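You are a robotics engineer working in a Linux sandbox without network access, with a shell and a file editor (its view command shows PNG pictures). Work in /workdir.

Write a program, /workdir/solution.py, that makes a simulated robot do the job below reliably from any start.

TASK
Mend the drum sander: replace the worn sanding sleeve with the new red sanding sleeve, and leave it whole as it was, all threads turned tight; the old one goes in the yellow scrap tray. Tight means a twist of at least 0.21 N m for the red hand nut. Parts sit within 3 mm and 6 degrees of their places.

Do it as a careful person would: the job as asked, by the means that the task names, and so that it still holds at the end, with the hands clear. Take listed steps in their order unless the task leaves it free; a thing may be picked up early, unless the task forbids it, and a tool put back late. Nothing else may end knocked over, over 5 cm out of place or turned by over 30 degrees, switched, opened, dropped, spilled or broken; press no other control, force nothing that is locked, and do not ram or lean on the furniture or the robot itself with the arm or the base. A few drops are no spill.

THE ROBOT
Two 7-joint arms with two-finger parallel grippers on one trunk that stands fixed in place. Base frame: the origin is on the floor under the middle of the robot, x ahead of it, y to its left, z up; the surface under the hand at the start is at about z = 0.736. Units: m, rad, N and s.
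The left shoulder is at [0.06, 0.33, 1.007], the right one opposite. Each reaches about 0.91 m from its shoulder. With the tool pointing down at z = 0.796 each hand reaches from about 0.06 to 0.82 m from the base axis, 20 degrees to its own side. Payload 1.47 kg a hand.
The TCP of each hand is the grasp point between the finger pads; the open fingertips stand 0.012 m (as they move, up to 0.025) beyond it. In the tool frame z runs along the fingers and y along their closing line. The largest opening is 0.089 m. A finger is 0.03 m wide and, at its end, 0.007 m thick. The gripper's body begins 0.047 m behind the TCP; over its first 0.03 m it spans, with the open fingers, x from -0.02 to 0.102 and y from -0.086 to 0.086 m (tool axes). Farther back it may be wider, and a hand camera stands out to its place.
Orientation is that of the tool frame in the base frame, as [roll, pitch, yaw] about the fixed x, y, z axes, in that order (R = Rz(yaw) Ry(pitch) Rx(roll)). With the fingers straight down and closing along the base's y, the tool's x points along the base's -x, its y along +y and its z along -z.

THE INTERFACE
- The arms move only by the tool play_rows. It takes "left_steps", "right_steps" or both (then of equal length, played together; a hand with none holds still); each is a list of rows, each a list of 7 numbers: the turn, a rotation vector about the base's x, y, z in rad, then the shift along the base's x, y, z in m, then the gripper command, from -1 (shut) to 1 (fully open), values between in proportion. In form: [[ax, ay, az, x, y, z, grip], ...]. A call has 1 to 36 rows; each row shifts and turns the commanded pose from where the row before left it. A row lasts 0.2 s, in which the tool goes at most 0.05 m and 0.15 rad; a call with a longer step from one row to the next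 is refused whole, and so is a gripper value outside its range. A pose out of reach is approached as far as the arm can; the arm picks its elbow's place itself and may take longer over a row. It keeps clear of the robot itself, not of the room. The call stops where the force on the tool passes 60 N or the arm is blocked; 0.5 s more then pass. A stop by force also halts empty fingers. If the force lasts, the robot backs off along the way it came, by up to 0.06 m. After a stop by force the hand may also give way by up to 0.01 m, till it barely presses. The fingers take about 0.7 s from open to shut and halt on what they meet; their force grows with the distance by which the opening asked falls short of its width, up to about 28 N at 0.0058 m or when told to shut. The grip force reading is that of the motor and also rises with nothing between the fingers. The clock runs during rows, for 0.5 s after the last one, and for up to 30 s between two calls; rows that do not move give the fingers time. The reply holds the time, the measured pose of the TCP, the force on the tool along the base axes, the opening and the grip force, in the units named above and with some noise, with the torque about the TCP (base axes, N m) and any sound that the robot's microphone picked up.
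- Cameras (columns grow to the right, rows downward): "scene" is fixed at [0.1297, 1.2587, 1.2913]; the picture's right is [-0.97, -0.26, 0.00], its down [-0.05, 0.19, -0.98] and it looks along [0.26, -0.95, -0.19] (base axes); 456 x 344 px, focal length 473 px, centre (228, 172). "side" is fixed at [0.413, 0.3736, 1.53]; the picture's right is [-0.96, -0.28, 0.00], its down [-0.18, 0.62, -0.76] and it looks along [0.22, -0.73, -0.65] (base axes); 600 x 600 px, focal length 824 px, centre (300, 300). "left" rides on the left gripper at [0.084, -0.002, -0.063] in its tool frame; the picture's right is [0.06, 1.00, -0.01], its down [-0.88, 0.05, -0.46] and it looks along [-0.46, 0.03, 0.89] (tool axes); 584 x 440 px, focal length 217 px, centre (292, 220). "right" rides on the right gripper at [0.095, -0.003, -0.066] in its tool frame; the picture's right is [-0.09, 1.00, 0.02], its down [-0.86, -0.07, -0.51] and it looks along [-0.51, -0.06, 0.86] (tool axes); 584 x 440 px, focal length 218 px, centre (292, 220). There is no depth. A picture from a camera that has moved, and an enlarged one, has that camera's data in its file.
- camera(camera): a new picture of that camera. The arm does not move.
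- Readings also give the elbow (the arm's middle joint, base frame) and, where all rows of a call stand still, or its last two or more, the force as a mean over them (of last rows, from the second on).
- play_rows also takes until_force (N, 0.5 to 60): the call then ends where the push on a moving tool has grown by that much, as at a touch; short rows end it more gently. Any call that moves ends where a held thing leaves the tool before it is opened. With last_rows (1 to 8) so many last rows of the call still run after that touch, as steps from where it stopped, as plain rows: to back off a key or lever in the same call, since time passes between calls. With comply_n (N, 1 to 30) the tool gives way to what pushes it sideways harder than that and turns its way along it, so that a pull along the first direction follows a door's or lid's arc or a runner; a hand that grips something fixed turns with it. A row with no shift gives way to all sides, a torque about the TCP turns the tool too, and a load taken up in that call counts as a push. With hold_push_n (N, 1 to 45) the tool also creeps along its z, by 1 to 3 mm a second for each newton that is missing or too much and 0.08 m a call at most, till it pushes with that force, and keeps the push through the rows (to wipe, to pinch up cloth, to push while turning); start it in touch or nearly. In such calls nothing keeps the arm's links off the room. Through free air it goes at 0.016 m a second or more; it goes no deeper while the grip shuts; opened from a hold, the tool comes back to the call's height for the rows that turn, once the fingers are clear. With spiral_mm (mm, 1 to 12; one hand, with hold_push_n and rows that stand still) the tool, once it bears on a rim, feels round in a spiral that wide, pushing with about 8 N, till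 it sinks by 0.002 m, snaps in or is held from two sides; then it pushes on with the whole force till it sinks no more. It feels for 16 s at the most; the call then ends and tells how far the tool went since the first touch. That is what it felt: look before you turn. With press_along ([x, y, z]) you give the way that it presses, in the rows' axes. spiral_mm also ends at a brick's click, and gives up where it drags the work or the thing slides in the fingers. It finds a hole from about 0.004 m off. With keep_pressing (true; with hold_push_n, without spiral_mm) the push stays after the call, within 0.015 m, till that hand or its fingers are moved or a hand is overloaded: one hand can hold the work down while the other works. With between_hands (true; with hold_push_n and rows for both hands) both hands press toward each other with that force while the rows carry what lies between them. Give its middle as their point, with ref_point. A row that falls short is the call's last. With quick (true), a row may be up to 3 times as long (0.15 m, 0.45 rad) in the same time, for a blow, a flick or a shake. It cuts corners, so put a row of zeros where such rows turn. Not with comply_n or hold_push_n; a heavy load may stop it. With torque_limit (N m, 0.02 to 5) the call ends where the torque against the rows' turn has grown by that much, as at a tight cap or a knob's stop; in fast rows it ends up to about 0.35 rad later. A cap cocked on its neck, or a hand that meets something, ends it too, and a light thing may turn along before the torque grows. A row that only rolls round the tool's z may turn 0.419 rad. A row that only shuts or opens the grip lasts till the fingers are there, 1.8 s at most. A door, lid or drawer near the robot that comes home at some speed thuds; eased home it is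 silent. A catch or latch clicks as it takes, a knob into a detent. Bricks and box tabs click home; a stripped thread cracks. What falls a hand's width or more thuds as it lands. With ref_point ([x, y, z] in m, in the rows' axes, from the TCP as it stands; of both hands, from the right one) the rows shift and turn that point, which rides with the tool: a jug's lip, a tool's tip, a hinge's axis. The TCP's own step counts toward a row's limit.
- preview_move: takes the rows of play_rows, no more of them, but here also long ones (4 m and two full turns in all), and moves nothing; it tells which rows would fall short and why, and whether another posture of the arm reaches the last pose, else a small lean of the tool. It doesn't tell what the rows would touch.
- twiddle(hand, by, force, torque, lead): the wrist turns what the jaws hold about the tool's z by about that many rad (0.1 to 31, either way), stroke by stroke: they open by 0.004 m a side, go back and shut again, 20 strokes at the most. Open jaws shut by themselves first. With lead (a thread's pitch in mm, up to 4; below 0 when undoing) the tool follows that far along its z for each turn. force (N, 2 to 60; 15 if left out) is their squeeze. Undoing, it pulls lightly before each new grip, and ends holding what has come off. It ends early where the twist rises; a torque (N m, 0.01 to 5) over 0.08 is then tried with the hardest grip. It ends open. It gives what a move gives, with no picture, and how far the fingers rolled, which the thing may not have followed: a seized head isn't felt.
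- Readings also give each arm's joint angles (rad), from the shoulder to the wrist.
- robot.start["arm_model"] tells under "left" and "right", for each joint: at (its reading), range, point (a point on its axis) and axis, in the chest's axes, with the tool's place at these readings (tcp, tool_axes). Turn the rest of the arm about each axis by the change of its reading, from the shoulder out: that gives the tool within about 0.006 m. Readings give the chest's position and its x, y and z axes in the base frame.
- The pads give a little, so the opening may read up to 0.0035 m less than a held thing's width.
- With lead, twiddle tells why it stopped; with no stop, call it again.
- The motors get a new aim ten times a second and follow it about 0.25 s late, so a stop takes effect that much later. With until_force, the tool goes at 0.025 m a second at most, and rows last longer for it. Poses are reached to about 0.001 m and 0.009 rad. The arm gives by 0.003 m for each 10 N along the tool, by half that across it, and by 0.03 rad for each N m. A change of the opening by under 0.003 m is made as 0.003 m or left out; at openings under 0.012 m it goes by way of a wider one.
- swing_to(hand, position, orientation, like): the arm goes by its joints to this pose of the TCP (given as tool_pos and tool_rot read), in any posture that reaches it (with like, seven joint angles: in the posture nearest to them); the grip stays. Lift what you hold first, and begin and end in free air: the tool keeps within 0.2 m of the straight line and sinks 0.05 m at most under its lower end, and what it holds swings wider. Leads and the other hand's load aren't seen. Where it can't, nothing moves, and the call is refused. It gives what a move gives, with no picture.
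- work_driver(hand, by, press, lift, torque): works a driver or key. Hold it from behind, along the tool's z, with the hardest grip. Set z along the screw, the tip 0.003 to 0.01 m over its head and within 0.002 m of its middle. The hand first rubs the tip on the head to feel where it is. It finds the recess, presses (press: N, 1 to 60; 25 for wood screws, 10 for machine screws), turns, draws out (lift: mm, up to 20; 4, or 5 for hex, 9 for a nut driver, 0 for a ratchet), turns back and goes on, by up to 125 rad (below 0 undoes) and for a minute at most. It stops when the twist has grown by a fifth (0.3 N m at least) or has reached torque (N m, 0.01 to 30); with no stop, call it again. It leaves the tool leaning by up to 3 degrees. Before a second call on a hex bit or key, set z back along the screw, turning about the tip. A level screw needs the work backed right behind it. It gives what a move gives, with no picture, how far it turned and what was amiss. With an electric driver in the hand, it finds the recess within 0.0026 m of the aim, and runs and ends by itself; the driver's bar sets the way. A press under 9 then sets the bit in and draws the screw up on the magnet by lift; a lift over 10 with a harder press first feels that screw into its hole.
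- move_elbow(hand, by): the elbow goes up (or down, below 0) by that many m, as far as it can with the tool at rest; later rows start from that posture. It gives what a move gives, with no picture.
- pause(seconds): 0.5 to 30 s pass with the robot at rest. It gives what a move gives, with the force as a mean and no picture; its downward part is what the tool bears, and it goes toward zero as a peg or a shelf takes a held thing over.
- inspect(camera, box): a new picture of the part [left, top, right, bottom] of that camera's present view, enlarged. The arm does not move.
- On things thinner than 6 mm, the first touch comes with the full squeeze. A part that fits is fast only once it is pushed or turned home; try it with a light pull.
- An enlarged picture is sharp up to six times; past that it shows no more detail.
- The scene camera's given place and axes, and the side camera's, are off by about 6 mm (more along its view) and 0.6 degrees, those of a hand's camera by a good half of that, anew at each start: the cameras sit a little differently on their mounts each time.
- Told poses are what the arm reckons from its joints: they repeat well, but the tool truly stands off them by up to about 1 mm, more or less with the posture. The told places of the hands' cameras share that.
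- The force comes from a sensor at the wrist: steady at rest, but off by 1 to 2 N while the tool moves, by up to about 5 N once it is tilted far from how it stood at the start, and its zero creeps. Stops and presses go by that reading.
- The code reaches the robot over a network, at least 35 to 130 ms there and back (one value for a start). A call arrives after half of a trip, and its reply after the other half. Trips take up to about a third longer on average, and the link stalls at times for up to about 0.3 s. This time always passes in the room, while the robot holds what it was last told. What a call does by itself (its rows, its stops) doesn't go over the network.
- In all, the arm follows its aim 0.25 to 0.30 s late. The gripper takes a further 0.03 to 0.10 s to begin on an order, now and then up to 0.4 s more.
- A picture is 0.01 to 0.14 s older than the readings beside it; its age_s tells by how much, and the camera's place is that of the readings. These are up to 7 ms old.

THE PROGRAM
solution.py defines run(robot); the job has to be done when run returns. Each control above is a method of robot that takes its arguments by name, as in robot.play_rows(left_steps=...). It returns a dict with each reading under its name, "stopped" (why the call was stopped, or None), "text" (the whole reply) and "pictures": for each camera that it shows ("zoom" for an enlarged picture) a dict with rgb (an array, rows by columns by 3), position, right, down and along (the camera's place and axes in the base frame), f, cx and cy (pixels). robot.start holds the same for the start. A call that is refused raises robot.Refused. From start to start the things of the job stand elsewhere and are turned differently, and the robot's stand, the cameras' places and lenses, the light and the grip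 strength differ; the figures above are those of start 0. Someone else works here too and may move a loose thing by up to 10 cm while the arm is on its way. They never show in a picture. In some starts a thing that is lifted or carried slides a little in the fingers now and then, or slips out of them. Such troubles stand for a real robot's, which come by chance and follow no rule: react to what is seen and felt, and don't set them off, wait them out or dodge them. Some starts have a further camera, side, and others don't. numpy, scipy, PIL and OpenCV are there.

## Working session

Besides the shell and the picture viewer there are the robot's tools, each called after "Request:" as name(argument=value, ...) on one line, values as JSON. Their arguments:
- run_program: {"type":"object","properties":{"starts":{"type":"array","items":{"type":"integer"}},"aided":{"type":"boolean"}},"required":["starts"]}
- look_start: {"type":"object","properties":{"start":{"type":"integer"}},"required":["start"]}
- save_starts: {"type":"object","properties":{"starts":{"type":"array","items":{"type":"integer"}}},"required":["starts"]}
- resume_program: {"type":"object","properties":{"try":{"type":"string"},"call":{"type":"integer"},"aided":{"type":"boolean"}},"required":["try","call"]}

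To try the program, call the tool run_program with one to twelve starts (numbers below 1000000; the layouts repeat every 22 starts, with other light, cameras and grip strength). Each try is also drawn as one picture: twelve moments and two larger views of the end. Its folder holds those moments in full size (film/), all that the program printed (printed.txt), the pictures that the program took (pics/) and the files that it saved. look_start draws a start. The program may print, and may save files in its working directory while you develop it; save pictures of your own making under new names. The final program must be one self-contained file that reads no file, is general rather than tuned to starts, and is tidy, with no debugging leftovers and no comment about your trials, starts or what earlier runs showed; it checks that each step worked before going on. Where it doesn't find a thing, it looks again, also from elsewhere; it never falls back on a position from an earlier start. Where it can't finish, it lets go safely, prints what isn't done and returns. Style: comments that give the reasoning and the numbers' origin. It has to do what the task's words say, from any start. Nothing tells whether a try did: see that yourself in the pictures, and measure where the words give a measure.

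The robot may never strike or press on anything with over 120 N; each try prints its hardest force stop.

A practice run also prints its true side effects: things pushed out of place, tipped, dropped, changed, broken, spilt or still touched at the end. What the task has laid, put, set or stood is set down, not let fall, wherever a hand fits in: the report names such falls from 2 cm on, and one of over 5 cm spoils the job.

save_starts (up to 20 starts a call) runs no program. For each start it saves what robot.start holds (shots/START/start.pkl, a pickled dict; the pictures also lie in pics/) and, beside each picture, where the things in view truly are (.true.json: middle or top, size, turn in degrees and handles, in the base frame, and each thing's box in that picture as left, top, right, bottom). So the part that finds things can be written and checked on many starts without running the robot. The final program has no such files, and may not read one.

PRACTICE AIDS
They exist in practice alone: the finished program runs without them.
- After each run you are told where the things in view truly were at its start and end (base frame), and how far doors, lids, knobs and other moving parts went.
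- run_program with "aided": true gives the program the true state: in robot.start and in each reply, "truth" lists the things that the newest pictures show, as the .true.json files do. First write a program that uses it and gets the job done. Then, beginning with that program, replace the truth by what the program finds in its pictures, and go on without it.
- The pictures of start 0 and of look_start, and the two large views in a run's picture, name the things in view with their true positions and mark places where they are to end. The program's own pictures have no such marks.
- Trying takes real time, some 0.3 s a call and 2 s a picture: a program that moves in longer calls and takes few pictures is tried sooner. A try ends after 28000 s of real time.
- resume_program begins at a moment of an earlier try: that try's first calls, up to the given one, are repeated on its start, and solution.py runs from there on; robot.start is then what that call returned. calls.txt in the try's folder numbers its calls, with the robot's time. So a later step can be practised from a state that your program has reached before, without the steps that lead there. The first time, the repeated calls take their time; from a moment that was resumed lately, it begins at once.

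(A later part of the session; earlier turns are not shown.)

Request:
run_program(starts=[1,2,3,4,5,6,7,8,9,10,11,12], aided=true)

```text
start 1: the program ran to its end; ended at 4846 s after 2920 calls; force stops 0; side effects: none; picture: runs/014_start1/film.png
truly, at the start (base frame, m): steel flange middle [0.714, -0.244, 0.762], turned -101.0 degrees; steel flange middle [0.714, -0.244, 0.83], turned -101.0 degrees; small brush wheel middle [0.714, -0.244, 0.871], turned -101.0 degrees; thick washer middle [0.714, -0.244, 0.891], turned -101.0 degrees; red sanding sleeve middle [0.728, -0.131, 0.765], turned 85.0 degrees; red hand nut middle [0.714, -0.244, 0.908], turned 26.0 degrees; worn sanding sleeve middle [0.714, -0.244, 0.796], turned -101.0 degrees; yellow scrap tray top [0.568, -0.4, 0.74], turned 13.0 degrees; wood stain tin middle [0.596, -0.035, 0.795], turned -63.0 degrees
truly, at the end (base frame, m): steel flange middle [0.714, -0.244, 0.762], turned -97.0 degrees; steel flange middle [0.713, -0.244, 0.83], turned -98.0 degrees; small brush wheel middle [0.714, -0.244, 0.871], turned -99.0 degrees; thick washer middle [0.714, -0.244, 0.891], turned -100.0 degrees; red sanding sleeve middle [0.714, -0.244, 0.796], turned 23.0 degrees; red hand nut middle [0.714, -0.244, 0.905], turned -99.0 degrees; worn sanding sleeve middle [0.571, -0.4, 0.769], turned -106.0 degrees; yellow scrap tray top [0.568, -0.4, 0.74], turned 13.0 degrees; wood stain tin middle [0.596, -0.035, 0.795], turned -63.0 degrees
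new sleeve: out of reach; trying again
new sleeve: there is no free way for the hand; trying again
new sleeve: there is no free way for the hand; trying again
hand nut: it does not take to the thread; trying again
hand nut: it does not take to the thread; trying again
hand nut: it does not take to the thread; trying again
hand nut: it does not take to the thread; trying again
hand nut: it does not take to the thread; trying again
hand nut: it does not take to the thread; trying again
hand nut: it does not take to the thread; trying again
hand nut: it does not take to the thread; trying again
hand nut: it does not take to the thread; trying again
hand nut: it does not take to the thread; trying again
Stopped: the hand nut could not be moved.
Not done: screw on the hand nut.

start 2: the program ran to its end; ended at 4293 s after 2600 calls; force stops 0; side effects: none; picture: runs/014_start2/film.png
truly, at the start (base frame, m): steel flange middle [0.689, -0.252, 0.763], turned -94.0 degrees; steel flange middle [0.689, -0.252, 0.827], turned -94.0 degrees; small brush wheel middle [0.689, -0.252, 0.865], turned -94.0 degrees; thick washer middle [0.689, -0.252, 0.884], turned -94.0 degrees; red sanding sleeve middle [0.481, -0.397, 0.766], turned -34.0 degrees; red hand nut middle [0.689, -0.252, 0.899], turned -126.0 degrees; worn sanding sleeve middle [0.689, -0.252, 0.794], turned -94.0 degrees; yellow scrap tray top [0.685, -0.419, 0.742], turned -112.0 degrees
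truly, at the end (base frame, m): steel flange middle [0.689, -0.252, 0.763], turned -94.0 degrees; steel flange middle [0.688, -0.251, 0.827], turned -109.0 degrees; small brush wheel middle [0.688, -0.252, 0.865], turned -96.0 degrees; thick washer middle [0.689, -0.252, 0.884], turned -76.0 degrees; red sanding sleeve middle [0.689, -0.251, 0.794], turned -22.0 degrees; red hand nut middle [0.689, -0.252, 0.897], turned 61.0 degrees; worn sanding sleeve middle [0.687, -0.42, 0.77], turned -109.0 degrees; yellow scrap tray top [0.687, -0.419, 0.742], turned -112.0 degrees; water bottle middle [0.567, -0.128, 0.801], turned -110.0 degrees
washer: it slipped out of the fingers; trying again
hand nut: it does not take to the thread; trying again
hand nut: it does not take to the thread; trying again
hand nut: it does not take to the thread; trying again
hand nut: it does not take to the thread; trying again
hand nut: it does not take to the thread; trying again
hand nut: it does not take to the thread; trying again
hand nut: it does not take to the thread; trying again
hand nut: it does not take to the thread; trying again
hand nut: it does not take to the thread; trying again
hand nut: it does not take to the thread; trying again
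Stopped: the hand nut could not be moved.
Not done: screw on the hand nut.

start 3: the program ran to its end; ended at 4641 s after 2690 calls; force stops 0; side effects: none; picture: runs/014_start3/film.png
truly, at the start (base frame, m): steel flange middle [0.707, -0.283, 0.774], turned -100.0 degrees; steel flange middle [0.707, -0.283, 0.837], turned -100.0 degrees; small brush wheel middle [0.707, -0.283, 0.876], turned -100.0 degrees; thick washer middle [0.707, -0.283, 0.894], turned -100.0 degrees; red sanding sleeve middle [0.595, -0.253, 0.777], turned 67.0 degrees; red hand nut middle [0.707, -0.283, 0.907], turned -100.0 degrees; worn sanding sleeve middle [0.707, -0.283, 0.805], turned -100.0 degrees; yellow scrap tray top [0.665, -0.434, 0.753], turned 45.0 degrees
truly, at the end (base frame, m): steel flange middle [0.707, -0.283, 0.774], turned -100.0 degrees; steel flange middle [0.707, -0.283, 0.837], turned -101.0 degrees; small brush wheel middle [0.706, -0.283, 0.876], turned -101.0 degrees; thick washer middle [0.707, -0.283, 0.894], turned -100.0 degrees; red sanding sleeve middle [0.707, -0.283, 0.805], turned 63.0 degrees; red hand nut middle [0.707, -0.283, 0.907], turned -8.0 degrees; worn sanding sleeve middle [0.665, -0.435, 0.781], turned -114.0 degrees; yellow scrap tray top [0.666, -0.434, 0.753], turned 45.0 degrees
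new sleeve: there is no free way for the hand; trying again
new sleeve: there is no free way for the hand; trying again
hand nut: it does not take to the thread; trying again
hand nut: it does not take to the thread; trying again
hand nut: it does not take to the thread; trying again
hand nut: it does not take to the thread; trying again
hand nut: it does not take to the thread; trying again
hand nut: it does not take to the thread; trying again
hand nut: it does not take to the thread; trying again
hand nut: it does not take to the thread; trying again
hand nut: it does not take to the thread; trying again
hand nut: it does not take to the thread; trying again
Stopped: the hand nut could not be moved.
Not done: screw on the hand nut.

start 4: the program ran to its end; ended at 420 s after 240 calls; force stops 0; side effects: none; picture: runs/014_start4/film.png
truly, at the start (base frame, m): steel flange middle [0.672, -0.08, 0.763], turned -90.0 degrees; steel flange middle [0.672, -0.08, 0.83], turned -90.0 degrees; small brush wheel middle [0.672, -0.08, 0.87], turned -90.0 degrees; thick washer middle [0.672, -0.08, 0.889], turned -90.0 degrees; red sanding sleeve middle [0.661, -0.224, 0.767], turned 33.0 degrees; red hand nut middle [0.672, -0.08, 0.906], turned -101.0 degrees; worn sanding sleeve middle [0.672, -0.08, 0.796], turned -90.0 degrees; yellow scrap tray top [0.659, -0.358, 0.742], turned -96.0 degrees; glue bottle middle [0.472, -0.318, 0.826], turned -127.0 degrees; yellow scrap tray middle [0.659, -0.358, 0.753], turned -96.0 degrees
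truly, at the end (base frame, m): steel flange middle [0.672, -0.08, 0.763], turned -90.0 degrees; steel flange middle [0.672, -0.08, 0.83], turned -90.0 degrees; small brush wheel middle [0.672, -0.08, 0.87], turned -90.0 degrees; thick washer middle [0.531, -0.128, 0.741], turned -163.0 degrees; red sanding sleeve middle [0.661, -0.224, 0.767], turned 33.0 degrees; red hand nut middle [0.531, -0.029, 0.749], turned 33.0 degrees; worn sanding sleeve middle [0.672, -0.08, 0.796], turned -90.0 degrees; yellow scrap tray top [0.659, -0.358, 0.742], turned -96.0 degrees; glue bottle middle [0.472, -0.318, 0.826], turned -127.0 degrees
washer: it cannot be made out in the fingers; trying again
washer: it cannot be made out in the fingers; trying again
washer: it cannot be made out in the fingers; trying again
washer: it cannot be made out in the fingers; trying again
washer: it cannot be made out in the fingers; trying again
washer: it cannot be made out in the fingers; trying again
washer: it cannot be made out in the fingers; trying again
washer: it cannot be made out in the fingers; trying again
washer: it cannot be made out in the fingers; trying again
washer: it cannot be made out in the fingers; trying again
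Stopped: the washer could not be moved.
Not done: take off the washer, take off the brush wheel, take off the spacer, take off the flange, scrap the worn sleeve, put on the new sleeve, put on the flange, put on the spacer, put on the brush wheel, put on the washer, screw on the hand nut.

start 5: the program ran to its end; ended at 3111 s after 1822 calls; force stops 0; side effects: none; picture: runs/014_start5/film.png
truly, at the start (base frame, m): steel flange middle [0.675, -0.066, 0.759], turned -90.0 degrees; steel flange middle [0.675, -0.066, 0.826], turned -90.0 degrees; small brush wheel middle [0.675, -0.066, 0.866], turned -90.0 degrees; thick washer middle [0.675, -0.066, 0.886], turned -90.0 degrees; red sanding sleeve middle [0.517, -0.151, 0.763], turned -13.0 degrees; red hand nut middle [0.675, -0.066, 0.903], turned -28.0 degrees; worn sanding sleeve middle [0.675, -0.066, 0.792], turned -90.0 degrees; yellow scrap tray top [0.645, -0.244, 0.738], turned -90.0 degrees; small spray bottle middle [0.569, 0.19, 0.846], turned 92.0 degrees; yellow scrap tray middle [0.645, -0.244, 0.749], turned -90.0 degrees
truly, at the end (base frame, m): steel flange middle [0.675, -0.066, 0.759], turned -82.0 degrees; steel flange middle [0.675, -0.066, 0.826], turned -87.0 degrees; small brush wheel middle [0.675, -0.066, 0.866], turned -83.0 degrees; thick washer middle [0.675, -0.066, 0.886], turned -88.0 degrees; red sanding sleeve middle [0.676, -0.066, 0.792], turned -4.0 degrees; red hand nut middle [0.675, -0.066, 0.9], turned -40.0 degrees; worn sanding sleeve middle [0.645, -0.245, 0.767], turned -105.0 degrees; yellow scrap tray top [0.646, -0.243, 0.738], turned -90.0 degrees; yellow scrap tray middle [0.646, -0.243, 0.749], turned -90.0 degrees
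hand nut: it does not take to the thread; trying again
hand nut: it does not take to the thread; trying again
hand nut: it does not take to the thread; trying again
hand nut: it is not to be seen on the spindle; trying again
hand nut: it does not take to the thread; trying again
hand nut: it does not take to the thread; trying again
hand nut: it does not take to the thread; trying again
EXC ValueError('operands could not be broadcast together with shapes (280,320) (140,160) ')

start 6: the program ran to its end; ended at 576 s after 336 calls; force stops 0; side effects: none; picture: runs/014_start6/film.png
truly, at the start (base frame, m): steel flange middle [0.646, -0.023, 0.771], turned -90.0 degrees; steel flange middle [0.646, -0.023, 0.838], turned -90.0 degrees; small brush wheel middle [0.646, -0.023, 0.878], turned -90.0 degrees; thick washer middle [0.646, -0.023, 0.897], turned -90.0 degrees; red sanding sleeve middle [0.678, 0.069, 0.775], turned -142.0 degrees; red hand nut middle [0.646, -0.023, 0.914], turned 173.0 degrees; worn sanding sleeve middle [0.646, -0.023, 0.804], turned -90.0 degrees; yellow scrap tray top [0.621, -0.307, 0.75], turned -96.0 degrees
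truly, at the end (base frame, m): steel flange middle [0.646, -0.023, 0.771], turned -89.0 degrees; steel flange middle [0.646, -0.023, 0.838], turned -90.0 degrees; brass spacer middle [0.53, 0.176, 0.756], turned -70.0 degrees; small brush wheel middle [0.501, -0.139, 0.763], turned -94.0 degrees; thick washer middle [0.602, -0.16, 0.748], turned -100.0 degrees; red sanding sleeve middle [0.646, -0.022, 0.804], turned -99.0 degrees; red hand nut middle [0.5, 0.02, 0.757], turned 159.0 degrees; worn sanding sleeve middle [0.62, -0.308, 0.779], turned -115.0 degrees; yellow scrap tray top [0.622, -0.306, 0.75], turned -96.0 degrees; yellow scrap tray middle [0.622, -0.306, 0.76], turned -96.0 degrees
spacer: the fingers did not get it; trying again
EXC ValueError('operands could not be broadcast together with shapes (280,320) (140,160) ')

start 7: the program ran to its end; ended at 344 s after 204 calls; force stops 0; side effects: none; picture: runs/014_start7/film.png
truly, at the start (base frame, m): steel flange middle [0.664, -0.08, 0.758], turned -89.0 degrees; steel flange middle [0.664, -0.08, 0.823], turned -89.0 degrees; small brush wheel middle [0.664, -0.08, 0.862], turned -89.0 degrees; thick washer middle [0.664, -0.08, 0.881], turned -89.0 degrees; red sanding sleeve middle [0.705, -0.258, 0.761], turned 21.0 degrees; red hand nut middle [0.664, -0.08, 0.897], turned 72.0 degrees; worn sanding sleeve middle [0.664, -0.08, 0.79], turned -89.0 degrees; yellow scrap tray top [0.517, -0.164, 0.737], turned 113.0 degrees; glue bottle middle [0.592, 0.11, 0.821], turned 96.0 degrees; yellow scrap tray middle [0.517, -0.164, 0.747], turned 113.0 degrees
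truly, at the end (base frame, m): steel flange middle [0.664, -0.08, 0.758], turned -89.0 degrees; steel flange middle [0.664, -0.08, 0.823], turned -89.0 degrees; brass spacer middle [0.664, -0.08, 0.836], turned -89.0 degrees; small brush wheel middle [0.43, 0.077, 0.749], turned -53.0 degrees; thick washer middle [0.631, -0.33, 0.736], turned -107.0 degrees; red sanding sleeve middle [0.705, -0.258, 0.761], turned 21.0 degrees; red hand nut middle [0.461, -0.03, 0.744], turned -113.0 degrees; worn sanding sleeve middle [0.664, -0.08, 0.79], turned -89.0 degrees; yellow scrap tray top [0.517, -0.164, 0.737], turned 113.0 degrees; water bottle middle [0.476, -0.417, 0.796], turned 58.0 degrees
brush wheel: it slipped out of the fingers; trying again
EXC ValueError('operands could not be broadcast together with shapes (280,320) (140,160) ')

start 8: the program ran to its end; ended at 7883 s after 5278 calls; force stops 0; side effects: none; picture: runs/014_start8/film.png
truly, at the start (base frame, m): steel flange middle [0.668, 0.009, 0.761], turned -86.0 degrees; steel flange middle [0.668, 0.009, 0.826], turned -86.0 degrees; brass spacer middle [0.668, 0.009, 0.839], turned -86.0 degrees; small brush wheel middle [0.668, 0.009, 0.865], turned -86.0 degrees; thick washer middle [0.668, 0.009, 0.883], turned -86.0 degrees; red sanding sleeve middle [0.59, -0.08, 0.764], turned 175.0 degrees; red hand nut middle [0.668, 0.009, 0.897], turned -86.0 degrees; worn sanding sleeve middle [0.668, 0.009, 0.793], turned -86.0 degrees; yellow scrap tray top [0.686, -0.29, 0.74], turned -100.0 degrees; water bottle middle [0.568, 0.15, 0.799], turned -54.0 degrees
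truly, at the end (base frame, m): steel flange middle [0.668, 0.009, 0.761], turned -86.0 degrees; steel flange middle [0.668, 0.009, 0.826], turned -76.0 degrees; brass spacer middle [0.668, 0.009, 0.839], turned -85.0 degrees; small brush wheel middle [0.668, 0.009, 0.865], turned -85.0 degrees; thick washer middle [0.669, 0.009, 0.883], turned -72.0 degrees; red sanding sleeve middle [0.668, 0.009, 0.793], turned 176.0 degrees; red hand nut middle [0.668, 0.009, 0.897], turned -69.0 degrees; worn sanding sleeve middle [0.684, -0.288, 0.768], turned -115.0 degrees; yellow scrap tray top [0.686, -0.29, 0.74], turned -100.0 degrees; water bottle middle [0.568, 0.15, 0.799], turned -54.0 degrees
new sleeve: there is no free way for the hand; trying again
new sleeve: there is no free way for the hand; trying again
hand nut: it does not take to the thread; trying again
hand nut: it does not take to the thread; trying again
hand nut: it does not take to the thread; trying again
hand nut: it does not take to the thread; trying again
hand nut: it does not take to the thread; trying again
hand nut: it does not take to the thread; trying again
hand nut: it does not take to the thread; trying again
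hand nut: it does not take to the thread; trying again
hand nut: it does not take to the thread; trying again
hand nut: it does not take to the thread; trying again
Stopped: the hand nut could not be moved.
Not done: screw on the hand nut.

start 9: the program ran to its end; ended at 8415 s after 5565 calls; force stops 0; side effects: none; picture: runs/014_start9/film.png
truly, at the start (base frame, m): steel flange middle [0.686, -0.038, 0.765], turned -85.0 degrees; steel flange middle [0.686, -0.038, 0.83], turned -85.0 degrees; brass spacer middle [0.686, -0.038, 0.843], turned -85.0 degrees; small brush wheel middle [0.686, -0.038, 0.869], turned -85.0 degrees; thick washer middle [0.686, -0.038, 0.888], turned -85.0 degrees; red sanding sleeve middle [0.581, -0.183, 0.768], turned 136.0 degrees; red hand nut middle [0.686, -0.038, 0.904], turned 33.0 degrees; worn sanding sleeve middle [0.686, -0.038, 0.797], turned -85.0 degrees; yellow scrap tray top [0.707, -0.283, 0.744], turned -90.0 degrees
truly, at the end (base frame, m): steel flange middle [0.686, -0.038, 0.765], turned -35.0 degrees; steel flange middle [0.686, -0.039, 0.83], turned -64.0 degrees; brass spacer middle [0.686, -0.038, 0.843], turned -84.0 degrees; small brush wheel middle [0.685, -0.038, 0.869], turned -85.0 degrees; thick washer middle [0.686, -0.038, 0.888], turned -84.0 degrees; red sanding sleeve middle [0.686, -0.038, 0.797], turned -151.0 degrees; red hand nut middle [0.686, -0.038, 0.901], turned 163.0 degrees; worn sanding sleeve middle [0.706, -0.282, 0.773], turned -106.0 degrees; yellow scrap tray top [0.708, -0.283, 0.744], turned -90.0 degrees; yellow scrap tray middle [0.708, -0.283, 0.756], turned -90.0 degrees
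flange: it slipped out of the fingers; trying again
hand nut: it does not take to the thread; trying again
hand nut: it does not take to the thread; trying again
hand nut: it does not take to the thread; trying again
hand nut: it does not take to the thread; trying again
hand nut: it does not take to the thread; trying again
hand nut: it does not take to the thread; trying again
hand nut: it does not take to the thread; trying again
hand nut: it does not take to the thread; trying again
hand nut: it does not take to the thread; trying again
hand nut: it does not take to the thread; trying again
Stopped: the hand nut could not be moved.
Not done: screw on the hand nut.

start 10: the program ran to its end; ended at 4399 s after 2649 calls; force stops 0; side effects: none; picture: runs/014_start10/film.png
truly, at the start (base frame, m): steel flange middle [0.682, -0.101, 0.764], turned -96.0 degrees; steel flange middle [0.682, -0.101, 0.827], turned -96.0 degrees; small brush wheel middle [0.682, -0.101, 0.865], turned -96.0 degrees; thick washer middle [0.682, -0.101, 0.884], turned -96.0 degrees; red sanding sleeve middle [0.742, -0.201, 0.768], turned -64.0 degrees; red hand nut middle [0.682, -0.101, 0.897], turned -96.0 degrees; worn sanding sleeve middle [0.682, -0.101, 0.795], turned -96.0 degrees; yellow scrap tray top [0.575, -0.228, 0.744], turned 17.0 degrees; yellow scrap tray middle [0.575, -0.228, 0.754], turned 17.0 degrees; wood stain tin middle [0.584, 0.101, 0.799], turned 114.0 degrees
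truly, at the end (base frame, m): steel flange middle [0.682, -0.101, 0.764], turned -87.0 degrees; steel flange middle [0.682, -0.101, 0.827], turned -91.0 degrees; small brush wheel middle [0.682, -0.101, 0.865], turned -95.0 degrees; thick washer middle [0.682, -0.101, 0.884], turned -94.0 degrees; red sanding sleeve middle [0.682, -0.1, 0.795], turned -42.0 degrees; red hand nut middle [0.682, -0.101, 0.897], turned -68.0 degrees; worn sanding sleeve middle [0.575, -0.23, 0.771], turned -45.0 degrees; yellow scrap tray top [0.575, -0.228, 0.744], turned 17.0 degrees; wood stain tin middle [0.584, 0.101, 0.799], turned 114.0 degrees; yellow scrap tray middle [0.575, -0.228, 0.754], turned 17.0 degrees
flange: it slipped out of the fingers; trying again
hand nut: it does not take to the thread; trying again
hand nut: it does not take to the thread; trying again
hand nut: it does not take to the thread; trying again
hand nut: it does not take to the thread; trying again
hand nut: it does not take to the thread; trying again
hand nut: it does not take to the thread; trying again
hand nut: it does not take to the thread; trying again
hand nut: it does not take to the thread; trying again
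hand nut: it does not take to the thread; trying again
hand nut: it does not take to the thread; trying again
Stopped: the hand nut could not be moved.
Not done: screw on the hand nut.

start 11: the program ran to its end; ended at 4550 s after 2721 calls; force stops 0; side effects: none; picture: runs/014_start11/film.png
truly, at the start (base frame, m): steel flange middle [0.686, -0.129, 0.772], turned -99.0 degrees; steel flange middle [0.686, -0.129, 0.835], turned -99.0 degrees; small brush wheel middle [0.686, -0.129, 0.874], turned -99.0 degrees; thick washer middle [0.686, -0.129, 0.892], turned -99.0 degrees; red sanding sleeve middle [0.755, -0.249, 0.775], turned 172.0 degrees; red hand nut middle [0.686, -0.129, 0.905], turned -99.0 degrees; worn sanding sleeve middle [0.686, -0.129, 0.803], turned -99.0 degrees; yellow scrap tray top [0.483, -0.219, 0.752], turned 53.0 degrees; glue bottle middle [0.613, 0.054, 0.835], turned 5.0 degrees; wood stain tin middle [0.503, -0.485, 0.807], turned 23.0 degrees; yellow scrap tray middle [0.483, -0.219, 0.762], turned 53.0 degrees
truly, at the end (base frame, m): steel flange middle [0.686, -0.129, 0.772], turned -99.0 degrees; steel flange middle [0.687, -0.129, 0.835], turned -100.0 degrees; small brush wheel middle [0.687, -0.129, 0.874], turned -98.0 degrees; thick washer middle [0.687, -0.129, 0.892], turned -98.0 degrees; red sanding sleeve middle [0.687, -0.129, 0.803], turned -162.0 degrees; red hand nut middle [0.686, -0.129, 0.905], turned 32.0 degrees; worn sanding sleeve middle [0.482, -0.221, 0.779], turned -106.0 degrees; yellow scrap tray top [0.483, -0.219, 0.752], turned 53.0 degrees; glue bottle middle [0.613, 0.054, 0.835], turned 5.0 degrees; yellow scrap tray middle [0.483, -0.219, 0.762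], turned 53.0 degrees
hand nut: it does not take to the thread; trying again
hand nut: it does not take to the thread; trying again
hand nut: it does not take to the thread; trying again
hand nut: it does not take to the thread; trying again
hand nut: it does not take to the thread; trying again
hand nut: it does not take to the thread; trying again
hand nut: it does not take to the thread; trying again
hand nut: it does not take to the thread; trying again
hand nut: it does not take to the thread; trying again
hand nut: it does not take to the thread; trying again
Stopped: the hand nut could not be moved.
Not done: screw on the hand nut.

start 12: the program ran to its end; ended at 879 s after 479 calls; force stops 0; side effects: none; picture: runs/014_start12/film.png
truly, at the start (base frame, m): steel flange middle [0.667, -0.118, 0.767], turned -93.0 degrees; steel flange middle [0.667, -0.118, 0.834], turned -93.0 degrees; brass spacer middle [0.667, -0.118, 0.848], turned -93.0 degrees; small brush wheel middle [0.667, -0.118, 0.875], turned -93.0 degrees; thick washer middle [0.667, -0.119, 0.895], turned -93.0 degrees; red sanding sleeve middle [0.617, -0.211, 0.77], turned -114.0 degrees; red hand nut middle [0.667, -0.118, 0.909], turned -93.0 degrees; worn sanding sleeve middle [0.667, -0.118, 0.8], turned -93.0 degrees; yellow scrap tray top [0.655, -0.413, 0.745], turned -98.0 degrees
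truly, at the end (base frame, m): steel flange middle [0.668, -0.118, 0.767], turned -93.0 degrees; steel flange middle [0.668, -0.119, 0.834], turned -152.0 degrees; brass spacer middle [0.668, -0.119, 0.848], turned -91.0 degrees; small brush wheel middle [0.668, -0.119, 0.875], turned -92.0 degrees; thick washer middle [0.668, -0.119, 0.895], turned -91.0 degrees; red sanding sleeve middle [0.668, -0.119, 0.8], turned -106.0 degrees; red hand nut middle [0.667, -0.118, 0.909], turned 13.0 degrees; worn sanding sleeve middle [0.654, -0.413, 0.774], turned -120.0 degrees; yellow scrap tray top [0.656, -0.413, 0.745], turned -98.0 degrees; water bottle middle [0.674, 0.105, 0.804], turned -136.0 degrees
The new sleeve is on, the nut is tight and the old sleeve is in the tray.
```

```bash
cd /workdir && ls && wc -l src/*.py
```

```text
build.sh
dev_tail.py
ed.py
lg.sh
lib0.py
m2.py
m3.py
mont.py
pics
rec.py
runs
shots
sm.sh
solution.py
src
src_013
start0
summ.py
t_bench.py
t_cal.py
t_dims.py
t_fit.py
t_kin.py
t_map.py
t_mock.py
t_sph.py
t_sq.py
t_sur.py
t_wall.py
x1.py
  140 src/a_head.py
  153 src/b_parts.py
  308 src/c_vision.py
   93 src/d_bench.py
  219 src/e_arm.py
  128 src/f_plan.py
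  110 src/g_place.py
  180 src/h_scout.py
  298 src/i_hands.py
  259 src/j_job.py
 1888 total
```

```bash
cd /workdir && cat src/j_job.py && cat build.sh sm.sh lg.sh ed.py
```

```text
# ------------------------------------------------------------------- the job

TIGHT = 0.33  # N m: the 0.21 asked for, and a margin for friction and the sensor


class Job(Handler):
    """The nut, and the order of the work."""

    def __init__(self, robot):
        super().__init__(robot)
        self.steps = [("take off", name, self.park)
                      for name in ("hand nut", "washer", "brush wheel", "spacer", "flange")]
        self.steps.append(("scrap", "worn sleeve", self.scrap))
        self.steps += [("put on", name, self.mount)
                       for name in ("new sleeve", "flange", "spacer", "brush wheel", "washer")]
        self.steps.append(("screw on", "hand nut", self.screw_on))

    def stroke_range(self):
        """The lean, and the headings between which the hand can swing on the nut."""
        headings = bearing(self.spindle.middle) + np.arange(-130, 131, 10) * DEG
        nut, best = self.nut.at(Pose(self.seat(self.nut), UPRIGHT)), (0, 0, 0, 0)
        for lean in np.arange(0, 22, 3) * DEG:
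            tools = [self.grip_pose(nut, heading, lean) for heading in headings]
            free = self.planner.rate(tools, 0.04, 0.06, self.posts(but_at=nut.middle))[0] > 0.008
            free &= [spare_reach(tool.shifted(0.04 * UP)) > 0.004 for tool in tools]
            for span in ndimage.find_objects(ndimage.label(free)[0]):
                first, last = headings[span][[0, -1]]
                best = max(best, ((last - first + DEG) // (60 * DEG), -lean, first, last))
        if not best[0]:
            raise Trouble("there is no room to turn the nut")
        return -best[1], best[2], best[3]

    def measure_sander(self):
        """Fix axis, heights and scale from close by, and from several sides."""
        lean, first, last = self.stroke_range()
        nut, wheel, views = self.nut, self.parts["brush wheel"], []
        self.arm.set_fingers(WIDEST)
        for heading in np.linspace(last, first, 3):
            self.go_to_best([self.grip_pose(nut, heading, lean)], lift=0.035, work=nut.middle)
            views.append(self.camera.look_closely(nut.pose.pos, 0.05))
        guesses = [guess for rise in np.arange(-4, 5) * MM
                   for guess in nut.at(nut.pose.shifted(rise * UP)).spins()]
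        nut, nut_match = fit(best_guess(guesses, views, grid(3 * MM, MM)), views,
                             [0.003] * 3 + [0, 0, 0.2, 0.03])
        guesses = [wheel.at(Pose(nut.pose.pos - drop * UP, UPRIGHT), nut.scale)
                   for drop in np.arange(35, 47) * MM]
        wheel, wheel_match = fit(best_guess(guesses, views, grid(MM, MM), [nut]), views,
                                 [0.003] * 3 + [0, 0, 0, 0.03], [nut])
        if min(nut_match, wheel_match) < 0.4:
            raise Trouble("the sander does not look as expected")
        scale = (nut.scale + wheel.scale) / 2
        self.bench.table = wheel.pose.pos[2] - HANDLING[wheel.name].seat * scale * MM
        self.nut.found_at(nut.pose)
        self.place_sander(np.r_[nut.pose.pos[:2], self.bench.table], scale)
        self.plate = self.plate._replace(half=scale * PLATE_HALF)

    def sight_nut(self):
        """Measure how high the nut sits on the spindle, and how it is turned."""
        nut = self.nut
        view = self.camera.look_closely(nut.middle, 0.045)
        centred = Pose(np.r_[self.spindle.middle[:2], nut.pose.pos[2]], turn(self.across_flats(0) * UP))
        guess = best_guess(nut.at(centred).spins(), [view], np.outer(np.arange(-8, 9) * MM, UP))
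        found, match = fit(guess, [view], [0.0001, 0.0001, 0.003, 0, 0, 0.2, 0])
        if match < 0.3:
            nut.lost = True
            raise Trouble("it is not to be seen on the spindle")
        nut.pose = Pose(np.r_[centred.pos[:2], found.pose.pos[2]], found.pose.rot)

    def steps_to(self, heading, step=0.3):
        """Even steps of the hand's turn; only an upright hand may take long ones."""
        angle = heading - heading_of(self.arm.aim.rot)
        count = int(abs(angle) / min(step, 0.14 if abs(self.arm.aim.rot[:2, 2]).max() > 1e-3 else 0.4)) + 1
        return [angle / count] * count

    def twist(self, steps, **options):
        """Turn the nut row by row (anticlockwise from above is positive),
        and follow its thread; returns why that stopped early, if it did."""
        aim = self.arm.aim
        return self.arm.play([aim.turned(angle * UP, self.spindle.middle).shifted(PITCH * angle / (2 * np.pi) * UP)
                              for angle in np.cumsum(steps)], **options)

    def torque(self):
        """The torque on the hand about the spindle; a nut resisting tightening gives over 0."""
        arm = self.arm
        return (arm.moment + np.cross(arm.tool.pos - self.spindle.middle, arm.force))[2]

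    def regrip_nut(self, heading, rounding, lean):
        """Let go of the nut, swing round it to about a heading and take it
        again.  Returns the torque reading of the free hand there."""
        arm, nut = self.arm, self.nut
        if self.hold:
            self.let_go()
        self.sight_nut()
        steps = [0] + self.steps_to(self.across_flats(heading, rounding)) + [0]
        headings = heading_of(arm.aim.rot) + np.cumsum(steps)
        if arm.play([self.grip_pose(nut, between, lean) for between in headings]):
            raise Trouble("the hand cannot swing round the nut")
        if length(arm.tool.pos - arm.aim.pos) > MM:
            arm.settle(arm.aim)
        zero = self.torque()
        self.grasp(nut)
        return zero

    def reach_round_nut(self, heading, lean):
        """Bring the open fingers down on both sides of the nut."""
        arm, nut = self.arm, self.nut
        arm.set_fingers(self.opening_for(nut))
        tool = self.go_to_best([self.grip_pose(nut, heading, lean)], lift=0.025, work=nut.middle)
        arm.settle(tool.shifted(0.025 * UP))
        self.come_down_on(nut, tool)

    def undo_nut(self):
        """Unscrew the nut and lift it off."""
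        arm, nut = self.arm, self.nut
        lean, first, last = self.stroke_range()
        self.reach_round_nut(first, lean)
        turned = 0.0
        while turned < 2 * np.pi * 0.022 / PITCH:
            self.regrip_nut(first - DEG, np.ceil, lean)
            steps = self.steps_to(last)
            if self.twist(steps):
                raise Trouble("it does not turn")
            turned += max(sum(steps), 0.5)
            # The thread lets go some 4 mm under the spindle's end.
            if self.load.pose.pos[2] > self.spindle_top - 0.007:
                aim = arm.aim
                if not arm.feel(aim.pos[2] + 0.006, force=4):
                    return self.rise(self.lift_for(self.load))
                arm.play([aim])
        raise Trouble("it does not come off its thread")

    def tighten(self, heading, zero):
        """Turn on in steps so small that the twist overshoots little, though
        it rises steeply at the end; tells whether the nut came tight."""
        for _ in range(4):
            self.twist(self.steps_to(heading, 0.01)[:36], torque_limit=max(0.03, TIGHT + zero - self.torque()))
            if self.torque() - zero > TIGHT - 0.03:
                return True
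        return False

    def screw_on(self, nut):
        """Start the held nut on the thread, run it down and tighten it."""
        arm, seat = self.arm, self.seat(nut)
        lean, first, last = self.stroke_range()
        self.carry_over(seat)
        self.line_up()
        # It sinks 5 mm over the spindle's end before the thread begins.
        self.lower_load(self.spindle_top - 0.012, force=4)
        if self.load.pose.pos[2] > self.spindle_top - 0.0025:
            arm.feel_round(6)
            self.lower_load(self.spindle_top - 0.012, force=4)
        if abs(lean_of(arm.aim.rot) - lean) > 3 * DEG:
            self.let_go()
            self.rise(0.025)
            self.reach_round_nut(last, lean)

        turned, snug = 0.0, False
        while turned < 2 * np.pi * 0.019 / PITCH:
            zero = self.regrip_nut(last + DEG, np.floor, lean)
            if snug and self.tighten(first, zero):
                break
            # A millimetre's lead presses it onto the thread with 3 N.
            arm.aim = arm.aim.shifted(-MM * UP)
            near = self.load.pose.pos[2] < seat[2] + 0.004
            steps = self.steps_to(first, 0.08 if near else 0.3)
            snug = self.twist(steps, torque_limit=0.1) or self.torque() - zero > 0.08
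            turned += max(-sum(steps), 0.5)
        else:
            raise Trouble("it does not take to the thread")
        self.let_go()
        self.sight_nut()
        self.rise(0.025)
        if nut.pose.pos[2] > seat[2] + 0.0028:
            raise Trouble("it binds short of its seat")

    def transfer(self, part, put):
        """Take a part and put it somewhere, and try anew after a mishap.

        A part that has fallen over or sits badly in the fingers is first
        stood on a free spot, as upright as the hand can turn it.
        """
        self.tried, failures = [], 0
        for _ in range(10):
            try:
                if not self.hold:
                    failures = 0
                    if part.lost:
                        self.seek(part)
                    if part is self.nut and self.on_spindle(part.middle):
                        self.undo_nut()
                    else:
                        self.take(part)
                self.measure_load()
                if put == self.park or self.well_held() and failures < 2:
                    return put(part)
                self.park(part)
            except Trouble as trouble:
                print(f"{part.name}: {trouble}; trying again")
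                failures += 1
                self.back_off(part, isinstance(trouble, Dropped), give_up=failures > 2)
        raise Trouble(f"the {part.name} could not be moved")

    def back_off(self, part, dropped, give_up):
        """After a mishap, get the hand up into free air.  What it cannot or
        should not keep, it first stands on whatever is below."""
        arm = self.arm
        try:
            if self.hold and not dropped:
                if not give_up and not arm.feel(arm.tool.pos[2] + max(0, self.lift_at(self.load.pose.pos)), 8):
                    return
                self.lower_load(self.bench.table - 0.02, force=3)
        except Trouble as trouble:
            print(f"{part.name}: {trouble}")
        if self.hold:
            self.let_go()
            part.lost = True
        arm.set_fingers(self.opening_for(part))
        at_sander = length((arm.tool.pos - self.spindle.middle)[:2]) < 0.04
        height = self.spindle_top + 0.04 if at_sander else self.bench.table + 0.11
        if arm.tool.pos[2] < height:
            arm.feel(height, 10)

    def mend(self):
        left = Arm(self.robot, "left")
        left.go(Pose(np.array([0.28, 0.48, 1.2]), left.tool.rot))
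        for offset in ([0, 0, 0], [0.03, 0.05, 0.02], [0.05, 0.02, -0.02]):
            try:
                self.survey(offset)
                self.measure_sander()
                break
            except Trouble as trouble:
                print(f"{trouble}; looking again from elsewhere")
                self.withdraw()
        else:
            raise Trouble("the things of the job were not found")
        while self.steps:
            _, name, put = self.steps[0]
            self.transfer(self.parts[name], put)
            self.steps.pop(0)

    def withdraw(self):
        """Put down what is held, and take the hand up out of the way."""
        if self.hold:
            self.back_off(self.load, dropped=False, give_up=True)
        if self.planner:
            self.go_to_best([self.camera.tool_for([0.55, y, 1.2]) for y in (-0.1, 0.0, 0.1)])


def run(robot):
    job = Job(robot)
    for stage in (job.mend, job.withdraw):
        try:
            stage()
        except Trouble as trouble:
            print(f"Stopped: {trouble}.")
    if job.steps:
        print("Not done: " + ", ".join(f"{verb} the {name}" for verb, name, _ in job.steps) + ".")
    else:
        print("The new sleeve is on, the nut is tight and the old sleeve is in the tray.")
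#!/bin/bash
cd /workdir; if [ "$1" = final ]; then cat src/*.py > solution.py; else cat src/*.py dev_tail.py $1 > solution.py; fi; python3 -c "import solution" && wc -l solution.py
#!/bin/bash
# sm.sh RUNNUMBER : one summary per start
for d in $(ls -d runs/$1_* | sort -t t -k3 -n); do echo "== $d $(grep ^END $d/log.txt | cut -d' ' -f2-11)"; grep -n "^SAY\|^REFUSED\|leant\|^HARNESS" $d/log.txt | grep -v "The new sleeve is on" | sed 's/; trying again//; s/SAY //' | cut -c1-${2:-150} | head -${3:-8}; done
#!/bin/bash
# lg.sh run from to
sed -n "/#$2 /,/#$3 /p" runs/$1/log.txt | sed -E 's/ q \[.*ey-?[0-9.]+//; s/\(right hand\)//; s/; the commanded.*//; s/the force on the tool changed by as much as was asked/TOUCH/; s/ size.*//; s/[a-z_]+>([a-z_]+>[a-z_]+ )/\1/; s/  +/ /g' | cut -c1-${4:-170}
def sub(f,old,new,n=1):
    p='/workdir/src/'+f if not f.startswith('/') else f; s=open(p).read(); assert s.count(old)>=1,('missing',old[:60]); assert n==0 or s.count(old)==n,('count',s.count(old),old[:60]); open(p,'w').write(s.replace(old,new))
def span(f,a,b,new):
    p='/workdir/src/'+f if not f.startswith('/') else f; s=open(p).read(); i=s.index(a); j=s.index(b,i) if b else len(s); open(p,'w').write(s[:i]+new+s[j:])
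```

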